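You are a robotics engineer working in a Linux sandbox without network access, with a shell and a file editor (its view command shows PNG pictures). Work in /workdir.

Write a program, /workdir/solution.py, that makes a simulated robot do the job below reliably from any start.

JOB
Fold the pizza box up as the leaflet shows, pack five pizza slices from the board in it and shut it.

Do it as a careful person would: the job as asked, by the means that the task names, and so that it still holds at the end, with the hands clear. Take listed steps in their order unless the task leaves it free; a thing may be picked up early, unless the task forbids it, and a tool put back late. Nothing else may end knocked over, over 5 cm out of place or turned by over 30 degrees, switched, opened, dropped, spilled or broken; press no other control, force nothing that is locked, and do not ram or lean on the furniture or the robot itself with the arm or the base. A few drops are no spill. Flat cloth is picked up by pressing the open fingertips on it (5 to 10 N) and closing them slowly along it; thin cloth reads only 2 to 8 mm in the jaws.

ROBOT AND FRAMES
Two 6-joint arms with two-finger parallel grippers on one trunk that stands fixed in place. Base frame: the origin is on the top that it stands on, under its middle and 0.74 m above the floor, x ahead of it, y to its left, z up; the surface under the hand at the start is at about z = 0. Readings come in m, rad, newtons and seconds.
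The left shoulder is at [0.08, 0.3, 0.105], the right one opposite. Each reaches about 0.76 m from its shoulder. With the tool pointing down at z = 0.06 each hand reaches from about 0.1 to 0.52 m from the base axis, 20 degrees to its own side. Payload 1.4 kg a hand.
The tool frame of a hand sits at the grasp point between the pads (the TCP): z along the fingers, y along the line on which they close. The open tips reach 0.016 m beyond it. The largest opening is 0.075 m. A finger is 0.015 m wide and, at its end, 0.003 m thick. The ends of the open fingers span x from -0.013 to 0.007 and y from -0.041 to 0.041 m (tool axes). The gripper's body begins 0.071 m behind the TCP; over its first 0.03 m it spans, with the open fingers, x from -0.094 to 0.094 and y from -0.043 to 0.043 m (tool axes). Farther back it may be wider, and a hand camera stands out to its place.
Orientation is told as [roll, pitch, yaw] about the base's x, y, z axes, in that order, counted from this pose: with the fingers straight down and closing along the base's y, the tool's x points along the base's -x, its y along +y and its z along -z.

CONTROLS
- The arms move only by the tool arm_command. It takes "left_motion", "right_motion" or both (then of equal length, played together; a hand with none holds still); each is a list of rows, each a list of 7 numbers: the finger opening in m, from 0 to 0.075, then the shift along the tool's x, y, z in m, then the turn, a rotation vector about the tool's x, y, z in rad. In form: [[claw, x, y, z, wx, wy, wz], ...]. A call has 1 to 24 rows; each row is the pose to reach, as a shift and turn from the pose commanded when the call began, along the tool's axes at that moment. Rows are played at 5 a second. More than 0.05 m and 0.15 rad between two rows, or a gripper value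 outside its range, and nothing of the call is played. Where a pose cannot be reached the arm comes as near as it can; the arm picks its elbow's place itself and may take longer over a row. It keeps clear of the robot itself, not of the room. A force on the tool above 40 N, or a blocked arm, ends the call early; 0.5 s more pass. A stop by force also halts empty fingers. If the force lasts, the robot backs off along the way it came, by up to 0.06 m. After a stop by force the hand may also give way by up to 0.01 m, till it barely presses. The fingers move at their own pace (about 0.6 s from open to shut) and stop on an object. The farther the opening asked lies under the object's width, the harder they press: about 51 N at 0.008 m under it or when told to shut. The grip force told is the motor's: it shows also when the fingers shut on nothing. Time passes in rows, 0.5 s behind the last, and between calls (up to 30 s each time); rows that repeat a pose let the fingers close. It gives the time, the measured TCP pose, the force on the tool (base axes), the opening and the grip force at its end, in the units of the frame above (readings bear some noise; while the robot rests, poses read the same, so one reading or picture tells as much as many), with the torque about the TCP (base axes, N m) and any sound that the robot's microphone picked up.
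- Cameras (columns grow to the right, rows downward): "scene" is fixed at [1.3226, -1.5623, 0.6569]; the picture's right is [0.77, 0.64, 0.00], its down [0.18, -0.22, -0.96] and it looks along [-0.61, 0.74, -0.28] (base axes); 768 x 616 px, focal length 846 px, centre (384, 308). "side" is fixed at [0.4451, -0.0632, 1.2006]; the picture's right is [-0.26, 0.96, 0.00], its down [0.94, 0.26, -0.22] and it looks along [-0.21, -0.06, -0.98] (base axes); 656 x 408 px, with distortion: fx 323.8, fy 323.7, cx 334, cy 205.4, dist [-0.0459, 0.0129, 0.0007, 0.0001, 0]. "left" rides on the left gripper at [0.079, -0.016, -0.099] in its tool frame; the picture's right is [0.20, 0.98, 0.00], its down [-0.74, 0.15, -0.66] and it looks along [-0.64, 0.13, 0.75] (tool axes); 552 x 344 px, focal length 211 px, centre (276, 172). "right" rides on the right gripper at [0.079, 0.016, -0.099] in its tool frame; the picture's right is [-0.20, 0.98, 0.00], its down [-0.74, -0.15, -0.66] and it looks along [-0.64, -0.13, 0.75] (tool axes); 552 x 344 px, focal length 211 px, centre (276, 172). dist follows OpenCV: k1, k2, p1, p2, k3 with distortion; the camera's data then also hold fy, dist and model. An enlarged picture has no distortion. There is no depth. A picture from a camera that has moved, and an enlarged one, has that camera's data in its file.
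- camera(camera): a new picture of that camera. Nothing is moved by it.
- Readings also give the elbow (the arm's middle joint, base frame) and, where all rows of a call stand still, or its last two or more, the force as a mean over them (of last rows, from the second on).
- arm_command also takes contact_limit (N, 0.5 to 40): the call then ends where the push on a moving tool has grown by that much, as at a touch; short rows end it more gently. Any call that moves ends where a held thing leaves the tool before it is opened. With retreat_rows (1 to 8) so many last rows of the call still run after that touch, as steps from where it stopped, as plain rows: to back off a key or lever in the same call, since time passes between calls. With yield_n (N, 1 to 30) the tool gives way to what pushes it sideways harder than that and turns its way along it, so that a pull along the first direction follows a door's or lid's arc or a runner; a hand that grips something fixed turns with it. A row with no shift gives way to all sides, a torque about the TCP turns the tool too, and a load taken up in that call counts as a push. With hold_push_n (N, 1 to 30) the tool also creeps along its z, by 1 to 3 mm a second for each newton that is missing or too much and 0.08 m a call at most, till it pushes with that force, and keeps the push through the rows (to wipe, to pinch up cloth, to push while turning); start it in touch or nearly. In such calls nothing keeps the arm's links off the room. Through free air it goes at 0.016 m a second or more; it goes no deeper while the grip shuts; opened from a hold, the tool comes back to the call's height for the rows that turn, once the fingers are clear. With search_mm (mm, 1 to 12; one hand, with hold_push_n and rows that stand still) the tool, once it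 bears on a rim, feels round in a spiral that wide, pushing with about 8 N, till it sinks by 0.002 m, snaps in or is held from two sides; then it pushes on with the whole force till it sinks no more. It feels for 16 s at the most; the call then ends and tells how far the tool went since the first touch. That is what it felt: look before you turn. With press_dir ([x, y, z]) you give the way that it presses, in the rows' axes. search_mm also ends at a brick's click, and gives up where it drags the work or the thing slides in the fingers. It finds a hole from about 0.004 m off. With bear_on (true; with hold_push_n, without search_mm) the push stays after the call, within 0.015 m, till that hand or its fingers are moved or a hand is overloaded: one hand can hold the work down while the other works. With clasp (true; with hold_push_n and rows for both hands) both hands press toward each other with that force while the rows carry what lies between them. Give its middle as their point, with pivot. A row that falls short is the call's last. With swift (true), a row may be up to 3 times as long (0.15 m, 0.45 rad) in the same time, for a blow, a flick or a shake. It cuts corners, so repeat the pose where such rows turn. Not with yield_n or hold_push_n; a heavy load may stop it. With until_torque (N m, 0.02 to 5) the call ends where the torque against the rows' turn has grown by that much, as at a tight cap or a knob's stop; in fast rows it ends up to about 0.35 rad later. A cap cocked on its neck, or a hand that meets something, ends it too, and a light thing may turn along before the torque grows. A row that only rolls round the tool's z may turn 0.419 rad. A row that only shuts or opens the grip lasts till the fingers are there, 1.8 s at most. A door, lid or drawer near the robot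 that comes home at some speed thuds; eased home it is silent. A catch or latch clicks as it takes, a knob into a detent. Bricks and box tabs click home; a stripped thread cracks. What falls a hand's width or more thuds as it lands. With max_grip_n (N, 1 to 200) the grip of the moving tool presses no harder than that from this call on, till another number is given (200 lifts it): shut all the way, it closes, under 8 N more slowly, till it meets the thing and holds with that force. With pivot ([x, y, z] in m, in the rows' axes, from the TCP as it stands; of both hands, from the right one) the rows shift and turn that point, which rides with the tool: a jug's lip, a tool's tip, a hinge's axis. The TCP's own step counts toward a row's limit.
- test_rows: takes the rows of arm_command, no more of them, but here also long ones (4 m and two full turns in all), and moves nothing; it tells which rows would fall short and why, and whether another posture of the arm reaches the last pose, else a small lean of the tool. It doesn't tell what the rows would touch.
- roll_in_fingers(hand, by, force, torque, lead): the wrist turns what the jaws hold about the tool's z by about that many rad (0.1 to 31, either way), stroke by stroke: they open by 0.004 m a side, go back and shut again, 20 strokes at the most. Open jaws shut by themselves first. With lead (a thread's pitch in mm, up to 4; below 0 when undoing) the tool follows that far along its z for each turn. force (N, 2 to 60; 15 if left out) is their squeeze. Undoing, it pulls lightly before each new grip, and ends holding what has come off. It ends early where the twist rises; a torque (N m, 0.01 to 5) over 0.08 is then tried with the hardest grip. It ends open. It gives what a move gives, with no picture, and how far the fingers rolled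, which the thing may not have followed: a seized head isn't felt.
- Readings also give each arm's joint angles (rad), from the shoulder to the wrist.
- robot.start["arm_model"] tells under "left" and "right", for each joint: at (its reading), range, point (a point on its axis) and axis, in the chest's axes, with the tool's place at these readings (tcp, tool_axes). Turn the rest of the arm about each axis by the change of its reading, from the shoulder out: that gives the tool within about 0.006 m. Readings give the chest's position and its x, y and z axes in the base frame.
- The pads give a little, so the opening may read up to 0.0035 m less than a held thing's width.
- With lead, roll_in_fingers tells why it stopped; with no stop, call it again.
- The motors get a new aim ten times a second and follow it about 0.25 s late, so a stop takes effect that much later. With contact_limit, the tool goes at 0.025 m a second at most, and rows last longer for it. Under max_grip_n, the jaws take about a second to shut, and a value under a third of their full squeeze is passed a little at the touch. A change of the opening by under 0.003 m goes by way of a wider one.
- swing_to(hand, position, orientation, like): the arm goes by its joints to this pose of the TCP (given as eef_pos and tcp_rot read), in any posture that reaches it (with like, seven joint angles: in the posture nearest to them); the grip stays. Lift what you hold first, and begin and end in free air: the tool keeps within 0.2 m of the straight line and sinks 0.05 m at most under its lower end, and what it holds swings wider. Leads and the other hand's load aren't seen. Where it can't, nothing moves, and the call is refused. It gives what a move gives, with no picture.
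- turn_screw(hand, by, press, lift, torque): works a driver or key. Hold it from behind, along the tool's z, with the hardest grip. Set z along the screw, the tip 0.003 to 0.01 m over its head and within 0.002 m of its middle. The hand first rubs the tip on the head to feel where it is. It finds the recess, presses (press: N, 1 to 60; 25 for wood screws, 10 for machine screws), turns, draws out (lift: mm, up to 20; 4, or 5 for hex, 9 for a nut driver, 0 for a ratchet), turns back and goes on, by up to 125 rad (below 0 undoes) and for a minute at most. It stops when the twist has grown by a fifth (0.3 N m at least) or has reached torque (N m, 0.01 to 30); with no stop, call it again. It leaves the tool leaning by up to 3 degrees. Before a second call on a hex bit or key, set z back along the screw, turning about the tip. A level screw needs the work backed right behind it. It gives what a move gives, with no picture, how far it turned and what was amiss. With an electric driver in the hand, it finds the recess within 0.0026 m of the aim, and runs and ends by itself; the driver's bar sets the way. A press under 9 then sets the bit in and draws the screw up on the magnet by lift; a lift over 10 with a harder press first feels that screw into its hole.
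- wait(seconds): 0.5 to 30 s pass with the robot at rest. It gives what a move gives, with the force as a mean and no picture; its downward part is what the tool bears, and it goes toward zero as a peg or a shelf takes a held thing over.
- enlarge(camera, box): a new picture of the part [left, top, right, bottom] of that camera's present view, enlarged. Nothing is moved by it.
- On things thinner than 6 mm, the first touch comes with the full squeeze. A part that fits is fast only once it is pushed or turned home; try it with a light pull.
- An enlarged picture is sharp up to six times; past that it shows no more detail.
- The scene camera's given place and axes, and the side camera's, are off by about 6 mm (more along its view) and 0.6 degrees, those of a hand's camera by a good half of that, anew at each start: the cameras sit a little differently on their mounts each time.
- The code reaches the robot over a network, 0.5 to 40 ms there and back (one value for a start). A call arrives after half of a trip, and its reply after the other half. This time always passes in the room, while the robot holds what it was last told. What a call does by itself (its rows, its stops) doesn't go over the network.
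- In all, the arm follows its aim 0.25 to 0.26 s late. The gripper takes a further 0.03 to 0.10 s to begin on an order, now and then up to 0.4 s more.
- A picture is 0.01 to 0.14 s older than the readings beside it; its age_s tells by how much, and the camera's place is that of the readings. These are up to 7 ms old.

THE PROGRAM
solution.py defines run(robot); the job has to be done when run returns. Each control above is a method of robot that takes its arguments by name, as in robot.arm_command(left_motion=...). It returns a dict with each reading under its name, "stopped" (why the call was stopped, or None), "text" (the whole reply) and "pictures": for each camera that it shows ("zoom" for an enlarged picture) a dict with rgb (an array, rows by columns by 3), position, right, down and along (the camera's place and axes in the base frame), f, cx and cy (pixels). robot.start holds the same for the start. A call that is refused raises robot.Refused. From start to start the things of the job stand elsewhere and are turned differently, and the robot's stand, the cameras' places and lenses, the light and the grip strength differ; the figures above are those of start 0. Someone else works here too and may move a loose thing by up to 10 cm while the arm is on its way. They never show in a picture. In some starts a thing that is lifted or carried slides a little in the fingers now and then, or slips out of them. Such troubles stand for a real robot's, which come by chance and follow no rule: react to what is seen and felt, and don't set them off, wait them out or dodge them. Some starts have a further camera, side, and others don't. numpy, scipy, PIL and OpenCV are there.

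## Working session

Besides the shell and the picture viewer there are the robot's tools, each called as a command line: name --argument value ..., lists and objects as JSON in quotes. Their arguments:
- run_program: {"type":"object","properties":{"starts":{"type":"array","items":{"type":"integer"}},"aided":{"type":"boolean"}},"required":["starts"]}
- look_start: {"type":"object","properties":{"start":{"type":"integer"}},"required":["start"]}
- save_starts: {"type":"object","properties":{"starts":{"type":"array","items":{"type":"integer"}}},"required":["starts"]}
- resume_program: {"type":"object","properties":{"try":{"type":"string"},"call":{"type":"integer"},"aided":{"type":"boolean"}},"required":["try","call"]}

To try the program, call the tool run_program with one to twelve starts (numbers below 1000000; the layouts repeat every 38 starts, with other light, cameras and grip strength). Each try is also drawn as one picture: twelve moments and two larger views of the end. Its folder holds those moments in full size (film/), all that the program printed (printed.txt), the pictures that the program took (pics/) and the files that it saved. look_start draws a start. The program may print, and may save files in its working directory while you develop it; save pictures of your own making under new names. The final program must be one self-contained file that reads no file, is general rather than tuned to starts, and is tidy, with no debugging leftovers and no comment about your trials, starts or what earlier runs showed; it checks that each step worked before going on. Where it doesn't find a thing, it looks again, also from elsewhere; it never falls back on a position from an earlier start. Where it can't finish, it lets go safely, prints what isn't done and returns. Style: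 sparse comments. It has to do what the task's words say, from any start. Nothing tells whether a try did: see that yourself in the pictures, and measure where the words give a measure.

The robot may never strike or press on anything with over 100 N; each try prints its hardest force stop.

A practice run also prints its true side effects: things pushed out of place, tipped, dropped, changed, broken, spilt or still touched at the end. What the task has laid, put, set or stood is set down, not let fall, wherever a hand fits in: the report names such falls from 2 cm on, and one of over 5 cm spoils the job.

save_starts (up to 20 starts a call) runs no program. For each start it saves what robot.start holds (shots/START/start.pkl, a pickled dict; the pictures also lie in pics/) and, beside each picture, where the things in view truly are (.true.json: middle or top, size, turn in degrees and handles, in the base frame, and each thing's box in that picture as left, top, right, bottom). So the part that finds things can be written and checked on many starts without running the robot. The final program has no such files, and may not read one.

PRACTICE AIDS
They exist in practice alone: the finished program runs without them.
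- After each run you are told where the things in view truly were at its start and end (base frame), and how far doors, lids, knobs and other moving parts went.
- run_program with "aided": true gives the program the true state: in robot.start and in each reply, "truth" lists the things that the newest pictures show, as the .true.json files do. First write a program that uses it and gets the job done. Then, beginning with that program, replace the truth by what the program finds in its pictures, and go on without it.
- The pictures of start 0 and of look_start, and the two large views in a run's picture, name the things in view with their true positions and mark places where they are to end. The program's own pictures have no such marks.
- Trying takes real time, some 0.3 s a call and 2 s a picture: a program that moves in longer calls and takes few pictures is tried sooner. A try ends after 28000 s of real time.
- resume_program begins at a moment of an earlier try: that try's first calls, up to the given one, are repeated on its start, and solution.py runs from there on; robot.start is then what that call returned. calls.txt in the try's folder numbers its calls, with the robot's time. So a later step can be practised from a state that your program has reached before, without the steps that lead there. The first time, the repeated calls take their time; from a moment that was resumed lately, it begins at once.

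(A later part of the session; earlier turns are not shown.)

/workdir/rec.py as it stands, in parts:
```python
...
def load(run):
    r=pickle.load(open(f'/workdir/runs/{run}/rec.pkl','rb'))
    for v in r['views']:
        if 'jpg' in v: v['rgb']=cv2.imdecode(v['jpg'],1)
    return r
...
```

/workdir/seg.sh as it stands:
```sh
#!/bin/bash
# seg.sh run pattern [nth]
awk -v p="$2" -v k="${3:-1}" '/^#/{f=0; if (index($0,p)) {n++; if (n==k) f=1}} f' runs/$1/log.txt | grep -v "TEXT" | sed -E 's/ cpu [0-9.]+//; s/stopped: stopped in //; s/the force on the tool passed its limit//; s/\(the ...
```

```bash
cd /workdir && grep -n '^#' runs/047_start2/log.txt | tail -5 | cut -c1-200; for s in 2 12; do echo "=== $s"; ./seg.sh 047_start$s "shut" 1 | cut -c1-330; done
```

```text
288:# ('pack2', 'slice') left cost 0.7 call 425 t=860 cpu 152
294:# ('pack3', 'slice') left cost 0.7 call 438 t=888 cpu 154
300:# ('pack4', 'slice') left cost 1.1 call 451 t=914 cpu 155
306:# ('drag', 'box') for ('shut', 'lid') call 466 t=945 cpu 163
310:# ('shut', 'lid') right cost 1.5 call 473 t=969 cpu 172
=== 2
# ('drag', 'box') for ('shut', 'lid') call 466 t=945
  hold r tip=76,2,30 w=9 e=-0,0,0 F=-3,-1,-0 g=36 
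   study risc 
   look 316,-204,84 err -1,0,0 -> flap=74 wing-=91 
=== 12
# ('shut', 'lid') right cost 1.3 call 530 t=998
  hold l tip=86,29,28 w=0 e=0,0,-1 F=-2,2,-0 g=38 
   check 1 moved 1,-0,0 err -5,-1,1
  r tip=-245,-64,61 w=75 e=-1,1,1 F=0,0,2 g=0 
  r tip=12,-64,165 w=75 e=1,1,1 F=3,-2,3 g=0 box=310,-181,2 -265 t0 lid=25
  r tip=62,-62,102 w=75 e=1,1,1 F=-1,-0,2 g=0 lid=69
  r tip=60,-63,101 w=75 e=0,1,1 F=-0,-0,2 g=1 flap=114 lid=75
  r tip=63,-61,84 w=75 e=-0,2,1 F=-0,-2,4 g=0 box=310,-186,2 -263 t0 flap=110 lid=83
  r tip=64,-62,84 w=75 e=-0,2,1 F=0,-1,3 g=0 flap=92
  r tip=63,-55,58 w=74 e=-1,4,-0 F=-3,-2,21 g=0 box=309,-186,2 -263 t0 flap=89 lid=93
  r tip=65,-68,73 w=74 e=0,1,-0 F=-1,0,-1 g=0 box=310,-186,2 -263 t0 lid=90
  r tip=47,-76,119 w=74 e=0,-1,-1 F=1,0,-1 g=0 lid=66
   study riscsi back:91/0.35 flap:87/0.00
   study riscsiri back:82/0.97 flap:87/0.00 heel+:87/0.00 heel-:87/0.04
   study riscsiriri back:90/0.13 flap:87/0.00
   study scsiririle back:41/0.86 flap:90/0.67
   look 301,-187,97 err -9,-1,0 -> back=41 flap=90 lid=49 rim=79 
```

```bash
cd /workdir && cat src/packer.py; ls src; cat src/dev.py
```

```text
EYE, GAZE = vec(0.079, 0, -0.099), vec(-0.31, 0, 0.95)
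SIGHTS = [(roll, turn(Y, -rad(lean)) @ turn(X, rad(side)) @ turn(Z, rad(roll)) @ DOWN)
          for roll in range(-100, 101, 25) for lean in (-15, 0, 12, 24, 36) for side in (-20, 0, 20)]


SURVEYS = [((0.4, 0.5, 50), (0.42, 0.24, 0), (0.3, 0.05, -75)), ((0.15, 0.6, 75), (0.58, 0.35, 0), (0.5, 0.0, -50), (0.15, 0.12, -100))]
PORTIONS = len(BERTHS)
ATTEMPTS = {'pry': 18, 'press': 8, 'flatten': 3, 'crack': 8, 'tuck': 4, 'raise': 8, 'lock': 8, 'shut': 8, 'drag': 40}


class Stuck(Exception):
    """The work can't go on."""


class Watcher(Hands):
    """Keeps track of the box and the pizza with the cameras."""

    def peer(self, hand, target, distance, roll=0, tilt=20):
        """Takes the hand's camera to where it sees the target past the fingers, and gives its picture, or None."""
        w, chain = self.world, self.world.chain[hand]
        facing = turn(Z, math.atan2(*(target[:2] - chain.base)[::-1]))
        options = [(abs(r - roll) / 60 + abs(deg(math.acos(-(R @ GAZE)[2])) - tilt) / 40 + 3 * (k - 1),
                    pose(target - facing @ R @ (k * distance * GAZE + EYE), facing @ R)) for r, R in SIGHTS for k in (1, 1.25, 1.5)]
        cost, Ts = (np.array(a) for a in zip(*options))
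        q, room = w.reach(hand, Ts)
        things = Space([TABLE_SLAB] + card_slabs(w.box(), w.folds()) + self.site.slabs(), POST_BALLS)
        clear = ((i, balls) for i in [i for i in np.argsort(cost) if room[i] > 0.15][:40] for balls in [arm_balls(chain, q[i], OPEN)]
                 for free in [things.clearance(balls)] if free.min() > 0.003 and free[:len(HAND_BALLS)].min() > 0.03)
        for i, balls in itertools.islice(clear, 4):
            try:
                self.make_room(other(hand), balls)
                if self.route(hand, Step(Ts[i], OPEN), effort=15):
                    self.travel(hand, Step(Ts[i], OPEN))
                    return self.view(hand)
            except Snag:
                return self.recover()

    def nearest(self, point):
        return sorted(HANDS, key=lambda hand: abs(np.linalg.norm(self.world.chain[hand].base - point[:2]) - 0.3))

    def glances(self, target, distance, hands):
        """Pictures of a spot from one place after another."""
        for hand, roll, farther in ((0, 0, 1), (0, 60, 1.2), (1, 0, 1.2), (0, -60, 1), (1, -50, 1.4)):
            view = self.peer(hands[hand], target, distance * farther, roll * (1 if hands[hand] == 'left' else -1), 15)
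            if view:
                yield view

    def fixed_views(self, around, half):
        return [self.view(camera, around, half) for camera in self.fixed]

    def survey(self, spots):
        views = self.fixed_views((0.3, 0.22, 0), 0.45) + self.fixed_views((0.3, -0.22, 0), 0.45)
        for hand, s in zip(HANDS, (1, -1)):
            views += [self.peer(hand, vec(x, s * y, 0), 0.38, s * roll, 30) for x, y, roll in spots]
        return [view for view in views if view]

    def get_bearings(self):
        """Finds the blank, learns the errors of arms and cameras on it, and finds the pizza and the table."""
        w, views = self.world, [View(camera, picture, self.now) for camera, picture in self.robot.start['pictures'].items()]
        for spots in SURVEYS:
            views += self.survey(spots)
            if find_blank(w, views):
                break
        else:
            raise Stuck('the box was not found')
        self.find_pizza(views)
        spots = apply(w.box(), [(u, v, 0) for u in (-0.13, 0.08) for v in (-0.09, 0.09)])
        for hand in self.nearest(w.x)[::-1]:
            order = np.argsort(np.abs(np.linalg.norm(spots[:, :2] - w.chain[hand].base, axis=1) - 0.3))
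            for spot, roll, tilt in zip(spots[order[[0, 1, 0, 2]]], (0, 75, -75, 0), (20, 25, 25, 42)):
                view = self.peer(hand, spot, 0.21, roll, tilt)
                settle(w, [view] if view else [])
        self.find_pizza()
        self.site.table, self.site.half = find_table(w, views, self.site.board)
        self.look(None, [w.folds()], [])

    def pizza_views(self):
        middle = self.site.board[:3, 3]
        if np.linalg.norm(middle) < 2:
            for k, view in enumerate(self.glances(middle, 0.32, self.nearest(middle))):
                yield [view] + self.fixed_views(middle, 0.4) * (k == 1)
        for spots in SURVEYS:
            yield self.survey(spots)

    def find_pizza(self, views=()):
        """Looks the board over, and then farther afield, till all slices that aren't packed are found."""
        site, seen, sightings = self.site, [], []
        for batch in itertools.chain([views] * bool(views), self.pizza_views()):
            seen += batch
            sightings += [(worth * (0.6 if view.camera == 'scene' else 1), T, view) for view in batch
                          for worth, T in find_slices(self.world, view, vec(0.3, 0), 0.8, BOARD[2])]
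            places = [T[:3, 3] for _, T in distinct([s[:2] for s in sightings])]
            if places or np.linalg.norm(site.board[:3, 3]) < 2:
                near = site.board[:3, 3] if np.linalg.norm(site.board[:3, 3]) < 2 else np.median(places, 0)
                site.board = find_board(self.world, seen, near)
            found = [s for worth, T, view in sightings for s in ([(worth, T)] if outside(site.board, BOARD, T[:3, 3]) < 0 else
                                                                 find_slices(self.world, view, T[:3, 3], 0.07, 0.002))]
            site.slices = [T for _, T in distinct(found) if self.berth_of(T) not in range(self.packed)]
            if len(site.slices) + self.packed >= PORTIONS:
                break
        if not site.slices:
            raise Stuck('no more pizza was found')
        site.slices = site.slices[:PORTIONS - self.packed]

    def berth_of(self, T):
        """The number of the place in the box that this slice lies in, if any."""
        T = inv(self.world.box()) @ T
        off = np.abs(np.array(BERTHS)[:, 1] - T[1, 3])
        if off.min() < 0.023 and abs(T[0, 3]) < 0.03 and abs(T[0, 1]) > 0.85:
            return off.argmin()

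    def slices_in_box(self, view):
        box = self.world.box()
        return [s for s in find_slices(self.world, view, box[:3, 3], 0.17, THICK) if outside(box, vec(0.079, 0.126), s[1][:3, 3]) < 0]

    def check_packed(self, hand):
        """Counts the slice just laid, unless it is seen to lie astray."""
        found, target = [], apply(self.world.box(), (0, BERTHS[self.packed][1] * 0.7, 0.02))
        for view in itertools.chain([self.view(hand)], itertools.islice(self.glances(target, 0.22, (hand, other(hand))), 2)):
            found = distinct(found + self.slices_in_box(view))
            berths = [self.berth_of(T) for _, T in found]
            if self.packed in berths:
                break
        else:
            if any(berth not in range(self.packed) and self.picks(T) for berth, (_, T) in zip(berths, found)):
                raise Snag('the slice lies astray')
        self.packed += 1

    def check_slice(self, hand, piece):
        found = [T for _, T in find_slices(self.world, self.view(hand), piece[:3, 3], 0.1, piece[2, 3])
                 if gap(T, piece)[0] < 0.026 and abs(T[:3, 1] @ piece[:3, 1]) > 0.95]
        if not found:
            raise Snag('the slice is not where it was')
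        return found[0] @ flat_pose(0, 0, math.pi * (found[0][:3, 1] @ piece[:3, 1] < 0))

    def check_box(self, hand):
        w, views = self.world, [self.view(hand)]
        before = w.box()
        if best_of(w, views, [(0, 0.003, NAMES)])[1] < 25:
            views += self.fixed_views(before[:3, 3] + 0.03 * Z, 0.3)
            if not best_of(w, views, [(0, 0.003, NAMES)])[0]:
                raise Snag('the box is not where it was')
        if gap(before, w.box())[0] > 0.015:
            raise Snag('the box has moved')
        return w.box()

    def look(self, hand, likely, doubtful):
        """Brings the estimate of the box up to date, with more pictures till the doubtful folds are sure."""
        w = self.world
        for name, angle in w.folds().items():
            if not (name in LOCKED and locked(w.folds())):
                w.assume(w.index(name), angle, 0.06 if name in ('back', 'lid') and locked(w.folds()) else 0.03 * (abs(angle) > 0.02))

        def middle(names):
            frames = w.frames()
            return np.mean([apply(frames[NAMES.index(name)], (*PANELS[name]['outline'].mean(0), 0)) for name in names], 0)

        views = [self.view(hand)] * bool(hand) + self.fixed_views(middle(['base', 'back', *doubtful[:1]]), 0.3) if hand else []
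        target = middle(['base', *doubtful[:1] * 2])
        hands = (hand, other(hand)) if hand else self.nearest(target)
        before, more = w.state(), self.glances(target, 0.22, hands)
        for attempt in range(5):
            sure = study(w, views[-5:], likely, doubtful, attempt > 0) if views else None
            if sure is not None and (attempt >= 3 or all(s > 0.85 for names, s in sure.items() if set(names) & set(doubtful))):
                return
            views += itertools.islice(more, 1)
            if sure is None and attempt == 1:
                views += self.fixed_views(target, 0.45)
            w.restore(before)
        raise Stuck('the box was lost from sight')

    def recover(self, busy=None, top=0.0):
        """Puts back a slice that is still held, opens both hands and backs them off the work, the busy one to this height."""
        if self.carrying and self.width(self.carrying) > 0.025:
            with contextlib.suppress(Snag):
                self.put_back()
        for hand in sorted(HANDS, key=lambda h: h == self.holding):
            T, jaw = self.tool(hand), min(OPEN, self.width(hand) + 0.02)
            back = -0.035 * T[:3, 2] + 0.025 * Z
            rise = (top - apply(T, (0, 0, TIP))[2]) * (hand == busy)
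            if rise > 0 or hand == self.holding or self.space(hand).clearance(self.balls(hand))[:FINGERS].min() < 0.012:
                self.rebase(hand, jaw)
                with contextlib.suppress(Snag):
                    self.move(hand, *[Step(shifted(T, d), jaw) for d in (0 * Z, 0 * Z, back, back + max(0, rise - back[2]) * Z)], max_grip_n=200)
        self.holding = self.carrying = None


class Packer(Watcher):
    """Decides what is to do next, does it, and looks at what came of it."""

    def __init__(self, robot):
        super().__init__(robot)
        self.attempts, self.setbacks = collections.Counter(), collections.Counter()
        self.pick_lists, self.cramped = {}, set()
        self.latched = self.stocked = False

    def angles(self):
        return {name: deg(angle) for name, angle in self.world.folds().items()}

    def spent(self, job):
        return self.attempts[job.name] >= ATTEMPTS.get(job.name[0], 8)

    def picks_of(self, piece):
        key = (len(self.site.slices), piece.tobytes())
        if key not in self.pick_lists or any(pick[1] is not piece for pick in self.pick_lists[key].values()):
            self.pick_lists[key] = self.picks(piece)
        return self.pick_lists[key]

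    def jobs(self):
        self.site.slices.sort(key=lambda T: (T[2, 3] > 0.006 or not self.picks_of(T), not handy(self.picks_of(T)), -len(self.picks_of(T))))
        picks = [self.picks_of(T) for T in self.site.slices]
        picks[1:] = [pick if handy(pick) else {(self.nearest(T[:3, 3])[0], 0): None} for pick, T in zip(picks[1:], self.site.slices[1:])]
        jobs = coming_jobs(self.angles(), self.latched, self.packed, picks)
        for job in jobs:
            if job.name not in self.cramped and self.attempts[job.name] < 2:
                job.holds = job.holds[:1]
        return [job for job in jobs if not (job.optional and self.spent(job))]

    def work(self):
        while jobs := self.jobs():
            if jobs[0].rank >= 6 and self.packed < PORTIONS and not (self.stocked and self.site.slices):
                self.let_go()
                self.find_pizza()
                self.stocked = True
                continue
            if jobs[0].rank == 6 and not handy(jobs[0].picks) and self.attempts['shift', self.packed] < 3:
                self.shift_slice()
                continue
            ready = [job for job in ready_jobs(jobs) if not self.spent(job)]
            if not ready or self.attempts['drag', 'box'] >= ATTEMPTS['drag']:
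                raise Stuck('the step "%s %s" did not succeed' % jobs[0].name)
            choice = self.choose([job for job in ready if self.setbacks[job.name] < 3])
            if choice:
                self.attempt(*choice)
            else:
                self.move_box(jobs, ready)

    def attempt(self, job, hand, way, *how):
        (verb, panel), before, snagged = job.name, self.world.folds(), False
        self.attempts[job.name] += 1
        self.clicks = 0
        try:
            self.perform(job, hand, way, *how)
            if job.picks:
                self.check_packed(hand)
        except Snag:
            snagged, self.stocked = True, False
            self.recover(hand, way.sweep[:, 2].max(initial=0.05) + 0.015)
        doubtful = {'slice': [], 'lid': ['lid'] + ['flap'] * (verb == 'shut')}.get(panel, [panel])
        doubtful += ['side' + panel[-1]] * (kind(panel) in ('ear', 'heel')) + ['side+', 'ear+', 'side-', 'ear-'] * (verb == 'lock')
        if verb == 'lock' and self.clicks >= 2:
            self.latched, doubtful = True, []
            self.world.latch()
        if snagged or not job.picks:
            self.look(hand, [before, self.world.folds(), {**before, **{name: rad(a) for name, a in job.after.items()}}], doubtful)
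        chain = next((names for names in CHAINS if panel in names), ())
        gain = sum(self.world.fold(name) - before[name] for name in chain)
        if (snagged if job.picks else gain < rad(3) or verb in ('lock', 'shut')):
            self.tries[job.name] += 1
            self.setbacks[job.name] += 1

    def shift_slice(self):
        self.attempts['shift', self.packed] += 1
        try:
            self.bring_nearer(self.site.slices[0])
            self.stocked = False
        except NoPlace:
            self.attempts['shift', self.packed] += 3
        except Snag:
            self.stocked = False
            self.recover()

    def move_box(self, jobs, ready):
        before, shun = self.world.folds(), any(self.setbacks[job.name] >= 3 for job in ready)
        self.attempts['drag', 'box'] += 1
        self.setbacks.clear()
        try:
            self.look(self.relocate(jobs, ready, shun), [before], [])
        except NoPlace:
            for job in ready * (not shun):
                self.cramped.add(job.name)
                self.attempts[job.name] += 8 if job.optional else 2
        except Snag:
            self.recover()
            self.look(None, [before], ['side+', 'side-'] * (not self.latched))


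def run(robot):
    packer = Packer(robot)
    try:
        packer.get_bearings()
        packer.work()
        print('The box is folded, packed and shut.')
    except (Stuck, Snag) as reason:
        print(f'Not done: {reason}; {packer.packed} of {PORTIONS} slices are packed.')
    with contextlib.suppress(Snag):
        packer.let_go()
    packer.recover()
body.py
card.py
dbg.py
dev.py
e17.py
e18.py
e19.py
e20.py
e21.py
geom.py
jobs.py
kin.py
ops.py
packer.py
plan.py
rig.py
sight.py
site.py
space.py
world.py


import pickle, time, traceback
T0 = time.time()
LOG = open('log.txt', 'w')
np.set_printoptions(suppress=True, precision=1, linewidth=200)
SHORT = {'front wall': 'front', 'wall top': 'rim', 'inner wall': 'inner', 'back wall': 'back', 'lid': 'lid', 'lid flap': 'flap',
         'left side': 'side-', 'right side': 'side+', 'left front ear': 'ear-', 'right front ear': 'ear+',
         'left back ear': 'heel-', 'right back ear': 'heel+', 'left lid wing': 'wing-', 'right lid wing': 'wing+'}
TRUTH = dict(folds={}, seen=set(), box=None, slices=[], board=None)
RECORD, VIEWS, SHOWN, SAID, COUNT, FRESH, SNAP = [], [], {}, set(), [0], set(), set()


def log(*a):
    print(*a, file=LOG, flush=True)


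def ints(a):
    return ','.join(f'{x:.0f}' for x in a)


def note(reply):
    if not reply.get('truth'):
        return
    TRUTH['seen'], TRUTH['slices'] = set(), []
    for t in reply['truth']:
        n = t['name'].replace('pizza box ', '')
        if n in SHORT:
            TRUTH['folds'][SHORT[n]] = t['now']; TRUTH['seen'].add(SHORT[n]); FRESH.add(SHORT[n])
        elif n == 'pizza box':
            TRUTH['box'] = t
        elif n == 'pizza slice':
            TRUTH['slices'].append(t)
        elif n == 'board':
            TRUTH['board'] = t


def hook(cls, name):
    def wrapper(f):
        old = getattr(cls, name)
        setattr(cls, name, lambda self, *a, **k: f(old, self, *a, **k))
    return wrapper


@hook(Rig, 'call')
def _(old, self, name, **args):
    if self.now['time'] > OPT.get('limit', 9999) and not OPT.get('over'):
        OPT['over'] = 1
        raise Stuck('OUT OF TIME')
    r = old(self, name, **args)
    COUNT[0] += 1
    note(r)
    if 'left_eef_pos' in r:
        RECORD.append(dict(name=name, args=args, reply={k: v for k, v in r.items() if k not in ('pictures', 'text')}))
    if r.get('stopped'):
        log('   stopped:', r['stopped'][:110])
    for line in r['text'].split('\n'):
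        if line.strip() and not line.startswith(('time', 'left_', 'right_', 'chest', 'truth', 'left joints allow', 'right joints allow')) and name not in ('camera', 'enlarge') and line[:40] not in SAID:
            log('   TEXT', line[:250])
            if 'short' not in line and 'sound' not in line and 'click' not in line and 'heard' not in line:
                SAID.add(line[:40])
    return r


def true_box():
    b = TRUTH['box']
    return flat_pose(b['centre'][0], b['centre'][1], rad(b['yaw'] - 90))


def true_slice(t):
    return pose(vec(*t['centre']) - 0.01 * Z, turn(Z, rad(t['yaw'])))


def box_error(w):
    if not TRUTH['box']:
        return ''
    return 'err ' + ints([*(w.x[:2] - true_box()[:2, 3]) * 1e3, deg(wrap(w.x[2] - yaw_of(true_box())))])


def show(g, h, tag=''):
    b = TRUTH['box']
    T = g.tool(h); B = g.world.box()
    w = g.now[h + '_width']
    e = np.degrees(rotvec(T[:3, :3] @ g.aim[h].T[:3, :3].T))
    ang = ' '.join(f"{k}={v:.0f}" for k, v in sorted(TRUTH['folds'].items()) if abs(v - SHOWN.get(k, 0)) > 1.5)
    SHOWN.update({k: v for k, v in TRUTH['folds'].items() if abs(v - SHOWN.get(k, 0)) > 1.5})
    box = f" box={ints(vec(*b['centre']) * 1000)} {b['yaw'] - 90:.0f} t{b['tilt']}" if b else ''
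    log(f"{tag} {h[0]} tip={ints(apply(inv(B) @ T, (0, 0, TIP)) * 1000)} w={w * 1000:.0f} e={ints(e)} F={ints(g.now[h + '_force'])} g={g.now[h + '_gripper_force']:.0f}" + (box if box != SHOWN.get('box') else '') + ' ' + ang)
    SHOWN['box'] = box


@hook(Rig, 'view')
def _(old, self, camera, around=None, half=0.3):
    v = old(self, camera, around, half)
    VIEWS.append(dict(camera=camera, jpg=cv2.imencode('.jpg', v.rgb, [cv2.IMWRITE_JPEG_QUALITY, 96, cv2.IMWRITE_JPEG_SAMPLING_FACTOR, cv2.IMWRITE_JPEG_SAMPLING_FACTOR_444])[1], f=v.f, centre=v.centre, told=v.told, call=COUNT[0], job=getattr(self, 'job_name', ('survey', '')),
                      reply={k: a for k, a in self.now.items() if k not in ('pictures', 'text')}, x=self.world.x.copy(), P=self.world.P.copy(),
                      truth=pickle.loads(pickle.dumps(TRUTH)), site=dict(vars(self.site)), packed=self.packed))
    return v


@hook(Hands, 'play')
def _(old, self, hand, move, box, vigour):
    old(self, hand, move, box, vigour)
    show(self, hand, ' ')
    if self.job_name[0] in SNAP:
        self.view('scene', box[:3, 3] + 0.04 * Z, 0.25)


@hook(Hands, 'take_hold')
def _(old, self, hand, *a):
    old(self, hand, *a)
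    show(self, hand, '  hold')


@hook(Packer, 'attempt')
def _(old, self, job, hand, way, *a):
    self.job_name = job.name
    log(f'# {job.name} {hand} cost {way.cost:.1f} call {COUNT[0]} t={self.now["time"]:.0f} cpu {time.process_time():.0f}')
    old(self, job, hand, way, *a)


@hook(Packer, 'move_box')
def _(old, self, jobs, ready):
    self.job_name = ('drag', 'box')
    log(f'# {self.job_name} for {ready[0].name} call {COUNT[0]} t={self.now["time"]:.0f} cpu {time.process_time():.0f}')
    old(self, jobs, ready)


_snag = Snag.__init__
Snag.__init__ = lambda self, *a: (log('SNAG', *a), _snag(self, *a))[1]
_study = study


def study(w, views, likely, doubtful, wide=False):
    sure = _study(w, views, likely, doubtful, wide)
    log('   study', ''.join(v.camera[:2] for v in views), 'LOST' if sure is None else ' '.join(f'{n[0]}:{deg(w.fold(n[0])):.0f}/{s:.2f}' for n, s in sure.items()))
    return sure


@hook(Watcher, 'look')
def _(old, self, hand, likely, doubtful):
    FRESH.clear()
    old(self, hand, likely, doubtful)
    w, a = self.world, self.angles()
    ang = ' '.join(f"{k}={v:.0f}" for k, v in sorted(a.items()) if abs(v - SHOWN.get('e' + k, 0)) > 2.5)
    SHOWN.update({'e' + k: v for k, v in a.items() if abs(v - SHOWN.get('e' + k, 0)) > 2.5})
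    bad = ' '.join(f"{k}:{a[k]:.0f}~{TRUTH['folds'][k]:.0f}" for k in sorted(FRESH) if abs(a[k] - TRUTH['folds'][k]) > (15 if k in ('rim', 'inner') else 6))
    log('   look', ints(w.x[:3] * [1e3, 1e3, 57.3]), box_error(w), '->', ang, 'WRONG ' + bad if bad else '')


@hook(Watcher, 'check_box')
def _(old, self, hand):
    x, n = self.world.x.copy(), COUNT[0]
    box = old(self, hand)
    log('   check', COUNT[0] - n, 'moved', ints((self.world.x - x)[:3] * [1e3, 1e3, 57.3]), box_error(self.world))
    return box


@hook(Watcher, 'find_pizza')
def _(old, self, *a):
    n = COUNT[0]
    old(self, *a)
    b = TRUTH['board']
    log('   pizza', len(self.site.slices), 'calls', COUNT[0] - n, 'board', ints(self.site.board[:2, 3] * 1e3), b and 'err ' + ints((self.site.board[:2, 3] - b['centre'][:2]) * 1e3), [round(T[2, 3] * 1e3) for T in self.site.slices])


@hook(Watcher, 'slices_in_box')
def _(old, self, view):
    found = old(self, view)
    B = inv(self.world.box())
    log('   in box', [ints([*(B @ T)[:2, 3] * 1e3, deg(yaw_of(B @ T)) % 180]) for _, T in found],
        [ints([*apply(inv(true_box()), t['centre']) * 1e3, (t['yaw'] - TRUTH['box']['yaw'] + 90) % 180]) for t in TRUTH['slices']
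         if np.abs(apply(inv(true_box()), t['centre'])[:2] / (0.09, 0.135)).max() <= 1])
    return found


def _plain(o):
    if isinstance(o, dict):
        return {k: _plain(v) for k, v in o.items()}
    if isinstance(o, (list, tuple)):
        return (list if isinstance(o, list) else tuple)(_plain(v) for v in o)
    return o


def variant(tag, options):
    import os
    for i in range(99):
        try:
            os.close(os.open(f'/tmp/variant_{tag}_{i}', os.O_CREAT | os.O_EXCL))
            break
        except FileExistsError:
            pass
    OPT.update(options[i % len(options)])
    log('variant', i, OPT, os.getcwd())


@hook(Packer, '__init__')
def _(old, self, robot):
    old(self, robot)
    if OPT.get('no_side'):
        self.fixed = ['scene']
        robot.start['pictures'].pop('side', None)


@hook(Packer, 'work')
def _(old, self):
    try:
        old(self)
        log('DONE')
    except Stuck as e:
        log('STUCK', e)
        raise


_run = run


def logged_run(robot):
    note(robot.start)
    try:
        _run(robot)
    except Exception:
        log(traceback.format_exc())
        raise
    finally:
        pickle.dump(_plain(dict(views=VIEWS, record=RECORD, start=dict(robot.start))), open('rec.pkl', 'wb'))
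        log(f'real {time.time() - T0:.0f} sim {RECORD[-1]["reply"]["time"]:.0f} cpu {time.process_time():.0f}')
```

```bash
cd /workdir && for s in 0 2 3 5 10 14 17 19 44; do echo "=== $s"; awk '/^#/{f=0; if (index($0,"# (\x27shut")) {n++; if (n<=1 || (n<=3 && FILENAME ~ /start(0|19)\//)) f=1}} f' runs/047_start$s/log.txt | grep -v 'study\|check' | sed -E 's/ cpu [0-9.]+//' | cut -c1-150; done
```

```text
=== 0
# ('shut', 'lid') right cost 0.6 call 554 t=1041
  hold l tip=87,27,28 w=0 e=0,0,-0 F=-1,2,0 g=26 
  r tip=-248,-44,61 w=75 e=-0,0,1 F=0,-1,1 g=0 
  r tip=13,-42,167 w=75 e=1,1,1 F=2,-1,3 g=1 box=305,-154,2 -265 t0 lid=24
  r tip=61,-40,106 w=75 e=0,1,1 F=-1,-0,4 g=0 box=304,-155,2 -265 t0 lid=66
  r tip=61,-41,105 w=75 e=0,1,1 F=-1,-1,2 g=0 box=305,-155,2 -265 t0 flap=112
  r tip=64,-40,94 w=74 e=1,2,0 F=-3,-6,22 g=0 flap=101 lid=71
  r tip=68,-42,89 w=74 e=1,2,-0 F=-1,0,2 g=0 box=302,-140,2 -268 t0 flap=74 lid=79
   stopped: stopped in row 8 (right hand): the force on the tool passed its limit at 42 N (the readings are from after the
   TEXT stops so far: 3, the hardest at 46 N
   TEXT stopped in row 8 (right hand): the force on the tool passed its limit at 42 N (the readings are from after the stop); the commanded pose is no
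SNAG stopped in row 8 (right hand): the force on the tool passed its limit at 42 N (the readings are from after the stop); the commanded pose is now t
   look 300,-140,92 err -1,0,-0 -> back=48 flap=89 lid=36 rim=83 WRONG back:48~41 flap:89~74 lid:36~45
# ('shut', 'lid') right cost 1.0 call 585 t=1108
  hold l tip=87,54,27 w=0 e=0,0,-0 F=-1,2,1 g=33 box=301,-140,2 -268 t0 back=41 lid=45
  r tip=-115,-64,174 w=75 e=0,1,1 F=2,-1,2 g=0 
  r tip=6,-62,165 w=75 e=1,1,2 F=-1,-0,2 g=0 lid=56
  r tip=52,-64,99 w=75 e=0,2,1 F=-0,0,2 g=0 box=303,-136,2 -267 t0 lid=74 side-=91
  r tip=51,-65,98 w=75 e=0,1,1 F=-0,-1,2 g=0 box=304,-139,2 -265 t0 flap=99 wing+=96
  r tip=54,-64,83 w=75 e=-0,2,1 F=1,0,5 g=0 box=304,-141,2 -265 t0 flap=92 lid=82
  r tip=54,-64,83 w=75 e=-0,2,1 F=0,-1,4 g=0 
  r tip=55,-57,58 w=74 e=-2,3,0 F=-3,-2,21 g=0 flap=86 lid=94
  r tip=58,-71,73 w=75 e=0,0,-0 F=-0,1,-2 g=0 
  r tip=44,-76,120 w=75 e=1,-1,-1 F=-0,1,-3 g=0 
   look 301,-141,95 err -3,-0,0 -> back=88 flap=71 lid=93 rim=81 WRONG flap:71~86
DONE
real 2057 sim 1157
=== 2
# ('shut', 'lid') right cost 1.5 call 473 t=969
  hold l tip=86,52,28 w=0 e=1,0,-0 F=-1,2,1 g=41 box=317,-204,2 84 t0 rim=79
  r tip=-249,-41,57 w=75 e=-0,0,0 F=-0,-1,0 g=0 
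  r tip=12,-39,165 w=75 e=0,0,1 F=-0,-2,2 g=1 box=321,-198,2 87 t0 lid=26
  r tip=61,-38,102 w=75 e=1,1,1 F=-1,-0,3 g=0 lid=68
  r tip=60,-39,101 w=75 e=0,1,1 F=-1,-0,1 g=0 box=322,-202,2 90 t0 flap=103 lid=72
  r tip=63,-39,86 w=75 e=0,1,1 F=1,-1,4 g=0 box=323,-204,2 -270 t0 flap=95 lid=80
  r tip=63,-39,86 w=75 e=0,1,1 F=0,-1,4 g=0 
  r tip=62,-33,58 w=74 e=-1,3,0 F=-3,-2,21 g=0 flap=86 lid=94
  r tip=65,-45,74 w=75 e=0,-0,-0 F=0,1,-1 g=0 
  r tip=49,-51,120 w=75 e=0,-1,-1 F=-0,1,-2 g=0 
   look 322,-204,91 err -1,-0,1 -> back=88 inner=94 lid=94 rim=76 WRONG flap:73~86
DONE
real 1800 sim 1039
=== 3
# ('shut', 'lid') right cost 1.2 call 565 t=1032
  hold l tip=85,-48,31 w=0 e=0,0,-1 F=-2,-0,-1 g=42 
  r tip=-251,30,48 w=75 e=-0,-0,0 F=1,-0,1 g=0 
  r tip=13,32,166 w=75 e=-0,1,1 F=1,-3,1 g=0 box=270,70,2 -230 t0 lid=26
  r tip=62,29,103 w=74 e=0,1,1 F=-1,-3,2 g=0 box=270,70,2 -231 t0 lid=68
  r tip=61,29,102 w=75 e=-0,1,0 F=-1,-3,0 g=0 flap=113 lid=71
  r tip=63,31,85 w=75 e=-1,0,1 F=2,-1,3 g=0 box=271,66,2 -232 t0 flap=106 lid=82
  r tip=63,30,84 w=75 e=-1,1,1 F=2,-1,2 g=0 flap=93
  r tip=63,37,57 w=74 e=-2,1,0 F=-2,-4,18 g=0 box=271,65,2 -232 t0 lid=92
  r tip=65,26,73 w=75 e=0,0,-0 F=-1,0,-1 g=0 box=271,66,2 -232 t0 flap=91 lid=88
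  r tip=48,19,120 w=75 e=1,-1,-1 F=1,0,-0 g=0 lid=67
   look 266,64,128 err 1,-8,17 -> back=83 lid=70 rim=84 wing+=95 WRONG back:83~45 flap:91~72 lid:70~24
=== 5
# ('shut', 'lid') left cost 1.4 call 584 t=1112
  hold r tip=87,47,30 w=0 e=0,0,1 F=-2,-1,-0 g=45 box=254,-26,2 -131 t0 
  l tip=-248,-31,58 w=75 e=1,0,-1 F=-1,0,1 g=0 
  l tip=13,-33,165 w=75 e=0,1,-1 F=2,1,3 g=0 box=249,-29,2 -130 t0 lid=26
  l tip=61,-32,102 w=75 e=0,1,-1 F=-0,1,3 g=0 box=249,-28,2 -130 t0 lid=68
  l tip=61,-32,102 w=75 e=1,1,-1 F=0,1,3 g=0 flap=116 lid=74
  l tip=63,-32,84 w=75 e=1,1,-1 F=2,1,4 g=0 box=252,-23,2 -127 t0 flap=111 lid=83
  l tip=63,-32,84 w=75 e=1,1,-1 F=2,-0,2 g=0 flap=92
  l tip=63,-40,58 w=74 e=3,2,-0 F=-2,4,22 g=0 lid=92
  l tip=64,-25,73 w=75 e=-0,0,0 F=-1,0,-1 g=0 box=253,-23,2 -127 t0 flap=90 lid=89
  l tip=48,-18,119 w=75 e=-1,-1,1 F=0,-0,-1 g=0 lid=67
   look 249,-18,-126 err -1,-0,0 -> back=41 flap=73 inner=95 lid=53 wing-=90 WRONG flap:73~91
=== 10
# ('shut', 'lid') left cost 0.4 call 592 t=1207
  hold r tip=86,50,30 w=0 e=-1,0,0 F=0,-0,-0 g=43 box=279,-103,2 -106 t0 
  l tip=-253,-76,51 w=74 e=1,0,-1 F=2,-1,1 g=0 
  l tip=11,-78,167 w=74 e=-1,0,-1 F=-2,5,-1 g=1 box=271,-110,2 -100 t0 lid=19
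  l tip=59,-76,106 w=74 e=-1,0,-1 F=0,0,3 g=0 lid=62
  l tip=59,-76,106 w=74 e=-1,0,-0 F=1,0,4 g=0 box=271,-109,2 -99 t0 flap=110
  l tip=62,-75,95 w=74 e=-0,0,0 F=3,2,18 g=0 box=275,-105,5 -97 t2 flap=94 lid=70
  l tip=64,-73,89 w=75 e=-0,-0,0 F=0,0,3 g=0 box=274,-106,2 -97 t0 flap=69 lid=74
  l tip=65,-73,64 w=74 e=0,-0,-0 F=2,-0,21 g=0 box=274,-106,1 -97 t0 flap=10 lid=88
  l tip=65,-72,74 w=74 e=-0,-0,0 F=1,-2,0 g=0 box=274,-106,2 -97 t0 flap=36 lid=85
  l tip=49,-71,117 w=74 e=-0,-0,1 F=-0,-1,-1 g=0 lid=64
STUCK the box was lost from sight
real 2719 sim 1390
=== 14
# ('shut', 'lid') right cost 0.7 call 690 t=1247
  hold l tip=87,0,27 w=0 e=1,0,-0 F=-1,3,1 g=40 
  r tip=-248,-68,57 w=75 e=-1,0,1 F=3,-1,1 g=0 
  r tip=11,-67,167 w=75 e=0,1,1 F=1,-2,0 g=1 box=235,-84,2 -257 t0 lid=24
  r tip=60,-67,105 w=75 e=0,1,1 F=-0,-2,3 g=0 lid=66
  r tip=60,-67,105 w=75 e=0,1,1 F=0,-0,3 g=0 flap=111
  r tip=63,-66,94 w=75 e=0,1,0 F=0,-4,21 g=0 box=236,-84,2 -257 t0 flap=100 lid=71
  r tip=71,-68,92 w=75 e=2,2,-0 F=-0,0,7 g=0 box=232,-70,2 -258 t0 flap=28 lid=78
  r tip=68,-67,65 w=74 e=0,2,0 F=-2,-1,24 g=0 box=233,-71,1 -258 t0 flap=9 lid=88
  r tip=66,-71,75 w=75 e=1,1,-0 F=-1,1,-1 g=0 box=233,-71,2 -258 t0 flap=35
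  r tip=50,-77,118 w=75 e=1,-0,-1 F=0,1,-1 g=0 flap=38 lid=64
   look 222,-70,102 err 104,-8,-42 -> back=77 flap=35 heel-=88 lid=70 rim=79 WRONG back:77~33 lid:70~44
=== 17
# ('shut', 'lid') right cost 1.4 call 511 t=930
  hold l tip=87,3,26 w=0 e=1,1,-0 F=-2,2,0 g=43 
  r tip=-247,-61,58 w=74 e=-0,0,0 F=-1,0,1 g=0 
  r tip=12,-62,165 w=75 e=0,1,1 F=-0,-1,2 g=0 box=273,-163,2 -266 t0 lid=25
  r tip=62,-62,104 w=74 e=1,2,1 F=-1,-0,3 g=0 box=273,-164,2 -266 t0 lid=67
  r tip=60,-63,104 w=74 e=0,2,0 F=-1,0,1 g=0 flap=116 lid=71
  r tip=65,-62,87 w=74 e=0,1,1 F=-1,-0,5 g=0 flap=120 lid=81
  r tip=65,-63,86 w=74 e=-0,2,0 F=-1,-1,1 g=0 box=273,-165,2 -266 t0 flap=92
  r tip=65,-58,59 w=74 e=-0,3,0 F=-2,-2,18 g=0 lid=92
  r tip=66,-70,75 w=74 e=1,0,-1 F=-0,-0,-1 g=0 flap=90 lid=88
  r tip=48,-77,121 w=74 e=0,-1,-1 F=-0,-0,-0 g=0 lid=65
   look 272,-165,94 err -1,0,0 -> back=28 flap=85 lid=44 WRONG back:28~21 flap:85~91
=== 19
# ('shut', 'lid') right cost 0.4 call 708 t=1260
  hold l tip=85,52,27 w=0 e=1,0,-1 F=-1,2,1 g=37 
  r tip=-247,-14,58 w=75 e=-0,1,1 F=0,-2,1 g=0 
  r tip=11,-11,167 w=74 e=0,1,1 F=-0,-2,2 g=0 box=300,-175,2 86 t0 lid=27
  r tip=58,-10,105 w=74 e=1,2,1 F=-1,-0,4 g=0 box=300,-176,2 86 t0 lid=67
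  r tip=58,-10,104 w=74 e=0,2,1 F=-1,-1,3 g=0 flap=115
  r tip=60,-10,87 w=74 e=-0,2,1 F=1,-1,4 g=0 flap=117 lid=81
  r tip=61,-10,87 w=74 e=-0,2,1 F=0,-2,2 g=0 flap=95
  r tip=58,-3,58 w=74 e=-2,4,1 F=1,1,15 g=0 box=299,-177,2 86 t0 back=88 lid=95
  r tip=63,-17,74 w=75 e=-0,0,-0 F=-1,-0,-1 g=0 box=300,-177,2 86 t0 lid=89
  r tip=49,-21,119 w=75 e=0,-1,-1 F=1,1,-1 g=0 lid=67
   look 284,-173,86 err -16,4,0 -> back=84 lid=68 
# ('shut', 'lid') right cost 0.4 call 735 t=1307
  hold l tip=86,-47,30 w=0 e=0,0,-1 F=-3,1,0 g=37 
  r tip=32,77,138 w=75 e=-1,0,1 F=2,0,2 g=0 flap=99 lid=56
  r tip=42,77,119 w=75 e=0,0,0 F=-0,-0,2 g=0 flap=111
  r tip=51,76,102 w=74 e=0,0,1 F=-1,-1,1 g=0 flap=116
  r tip=52,76,101 w=75 e=0,0,1 F=-1,-1,1 g=0 
  r tip=49,79,86 w=75 e=-0,1,0 F=-1,1,1 g=0 heel+=88
  r tip=49,79,86 w=75 e=-0,1,0 F=-1,1,2 g=0 
  r tip=35,84,57 w=75 e=-4,2,0 F=-0,0,1 g=0 
  r tip=46,74,74 w=75 e=-1,-0,-0 F=-0,0,-1 g=0 
  r tip=31,71,119 w=75 e=0,-1,-1 F=-0,2,-1 g=0 flap=96
   look 284,-173,86 err -16,4,0 -> back=46 flap=102 heel+=89 lid=50 WRONG flap:102~96
# ('shut', 'lid') right cost 0.9 call 764 t=1347
  hold l tip=86,53,29 w=0 e=0,0,-1 F=-0,2,1 g=38 lid=53
  r tip=-88,-40,178 w=75 e=0,1,1 F=1,-0,2 g=0 
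  r tip=-5,-37,163 w=75 e=1,1,1 F=0,-4,4 g=0 box=300,-174,2 87 t0 lid=63
   stopped: stopped in row 16 (right hand): the force on the tool passed its limit at 42 N (the readings are from after th
   TEXT stops so far: 7, the hardest at 48 N
   TEXT stopped in row 16 (right hand): the force on the tool passed its limit at 42 N (the readings are from after the stop); the commanded pose is n
SNAG stopped in row 16 (right hand): the force on the tool passed its limit at 42 N (the readings are from after the stop); the commanded pose is now 
STUCK OUT OF TIME
real 2657 sim 1402
=== 44
# ('shut', 'lid') right cost 0.7 call 512 t=982
  hold l tip=86,-21,29 w=0 e=-0,0,-1 F=-1,1,0 g=44 box=288,57,2 -236 t0 
  r tip=-249,82,55 w=75 e=-1,-0,0 F=-0,-0,1 g=0 
  r tip=13,84,168 w=75 e=0,1,1 F=0,-1,2 g=0 box=282,60,2 -240 t0 lid=24
  r tip=60,82,105 w=75 e=-0,1,1 F=0,-1,3 g=0 box=282,59,2 -240 t0 lid=66
  r tip=60,82,104 w=75 e=-0,1,1 F=1,1,4 g=0 flap=116 lid=68
  r tip=62,82,87 w=75 e=-1,0,1 F=-0,-1,5 g=0 box=283,57,2 -241 t0 lid=80
  r tip=62,82,87 w=75 e=-1,0,1 F=0,0,3 g=0 flap=92
  r tip=61,84,58 w=74 e=-3,1,0 F=-1,-1,13 g=0 flap=91 lid=94
  r tip=63,78,75 w=75 e=-0,-0,-0 F=-0,1,-0 g=0 box=284,57,2 -241 t0 lid=88
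  r tip=49,71,119 w=75 e=1,-1,-1 F=0,2,-0 g=0 lid=66
   look 273,54,119 err -11,-3,-0 -> back=83 lid=67 
```

```bash
cd /workdir && grep -l "shut" runs/*/log.txt | tr '\n' ' '; echo; for f in $(grep -l "# ('shut'" runs/0[0-3]*/log.txt runs/04[0-6]*/log.txt); do echo "== $f"; awk '/^#/{f=0; if (index($0,"# (\x27shut")) {n++; if (n<=1) f=1}} f' $f | grep -o '\(flap\|lid\)=[0-9]*' | tr '\n' ' '; echo; done; ls *.md notes* 2>/dev/null
```

```text
runs/007_start1/log.txt runs/008_start1/log.txt runs/009_start1/log.txt runs/011_start1/log.txt runs/012_start1/log.txt runs/018_start1/log.txt runs/019_start1/log.txt runs/020_start1/log.txt runs/021_start1/log.txt runs/025_start1/log.txt runs/026_start1/log.txt runs/027_start1/log.txt runs/028_start1/log.txt runs/038_start1/log.txt runs/038_start39/log.txt runs/043_start1/log.txt runs/044_start52/log.txt runs/044_start77/log.txt runs/044_start81/log.txt runs/044_start87/log.txt runs/044_start90/log.txt runs/045_start39/log.txt runs/045_start41/log.txt runs/045_start43/log.txt runs/045_start49/log.txt runs/045_start52/log.txt runs/045_start77/log.txt runs/045_start90/log.txt runs/046_start2/log.txt runs/046_start3/log.txt runs/047_start0/log.txt runs/047_start10/log.txt runs/047_start12/log.txt runs/047_start14/log.txt runs/047_start17/log.txt runs/047_start19/log.txt runs/047_start2/log.txt runs/047_start3/log.txt runs/047_start44/log.txt runs/047_start5/log.txt 
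== runs/038_start1/log.txt
lid=23 lid=96 
== runs/038_start39/log.txt
lid=114 
== runs/043_start1/log.txt
flap=80 lid=108 flap=82 
== runs/044_start52/log.txt
lid=26 lid=7 lid=44 lid=18 
== runs/044_start77/log.txt
lid=27 lid=70 flap=95 lid=73 flap=83 lid=45 flap=78 lid=30 
== runs/044_start81/log.txt
lid=32 lid=13 flap=105 lid=56 flap=103 flap=94 lid=38 flap=88 lid=42 flap=84 lid=32 
== runs/044_start87/log.txt
lid=24 lid=63 flap=90 lid=70 flap=94 lid=64 flap=128 lid=62 flap=116 lid=69 flap=98 lid=48 flap=80 lid=32 
== runs/044_start90/log.txt
lid=25 lid=6 lid=45 lid=22 lid=19 
== runs/045_start39/log.txt
lid=26 lid=69 flap=109 lid=79 flap=96 flap=91 lid=90 
== runs/045_start41/log.txt
lid=27 lid=70 flap=112 lid=75 flap=109 lid=82 flap=92 flap=87 lid=94 lid=91 
== runs/045_start43/log.txt
lid=14 lid=7 lid=0 
== runs/045_start49/log.txt

== runs/045_start52/log.txt
flap=60 lid=20 lid=16 
== runs/045_start77/log.txt
lid=36 lid=43 
== runs/045_start90/log.txt
flap=73 lid=22 lid=20 flap=12 lid=88 
== runs/046_start2/log.txt
lid=18 flap=100 lid=10 
== runs/046_start3/log.txt
flap=79 lid=17 flap=92 lid=12 
```

```bash
cd /workdir && python3 - <<'E'
import rec,cv2,numpy as np
for run in ['047_start2','047_start12']:
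    R=rec.load(run)
    vs=[(i,v) for i,v in enumerate(R['views']) if v['job'][0]=='shut']
    print(run,[(i,v['camera'],v['call']) for i,v in vs][:22])
E
cat rec.py | head -40
```

```text
047_start2 [(148, 'right', 479), (149, 'scene', 481), (150, 'scene', 484), (151, 'scene', 486), (152, 'scene', 488), (153, 'scene', 490), (154, 'scene', 492), (155, 'scene', 494), (156, 'scene', 496), (157, 'scene', 498), (158, 'right', 499), (159, 'scene', 500), (160, 'right', 502), (161, 'right', 504), (162, 'left', 507)]
047_start12 [(193, 'right', 534), (194, 'scene', 536), (195, 'scene', 539), (196, 'scene', 541), (197, 'scene', 543), (198, 'scene', 545), (199, 'scene', 547), (200, 'scene', 549), (201, 'scene', 551), (202, 'scene', 553), (203, 'right', 554), (204, 'scene', 555), (205, 'side', 556), (206, 'right', 558), (207, 'right', 560), (208, 'left', 564), (209, 'right', 569), (210, 'scene', 570), (211, 'side', 571), (212, 'left', 576), (213, 'right', 580), (214, 'left', 584)]
import sys,pickle,cv2,numpy as np
def load(run):
    r=pickle.load(open(f'/workdir/runs/{run}/rec.pkl','rb'))
    for v in r['views']:
        if 'jpg' in v: v['rgb']=cv2.imdecode(v['jpg'],1)
    return r
if __name__=='__main__':
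    r=load(sys.argv[1]); a,b=int(sys.argv[2]),int(sys.argv[3]); cam=sys.argv[4] if len(sys.argv)>4 else 'scene'
    cols=int(sys.argv[5]) if len(sys.argv)>5 else 3
    W=1440//cols
    t=[]
    for v in r['views']:
        if a<=v['call']<=b and (cam=='all' or v['camera']==cam or (cam=='hand' and v['camera'] in('left','right'))):
            im=cv2.resize(v['rgb'],(W,int(W*0.75)),interpolation=cv2.INTER_AREA).copy(); cv2.putText(im,f"{v['call']} {v['job']}",(4,16),0,0.5,(255,255,0),1); t.append(im)
    while len(t)%cols: t.append(t[0]*0)
    cv2.imwrite('/workdir/pics/m.png',np.vstack([np.hstack(t[i:i+cols]) for i in range(0,len(t),cols)])[...,::-1])
```

```bash
cd /workdir && python3 rec.py 047_start2 488 500 scene 3 && cp pics/m.png pics/m1.png && python3 rec.py 047_start12 543 555 scene 3 && cp pics/m.png pics/m2.png
```

```text
(no output)
```

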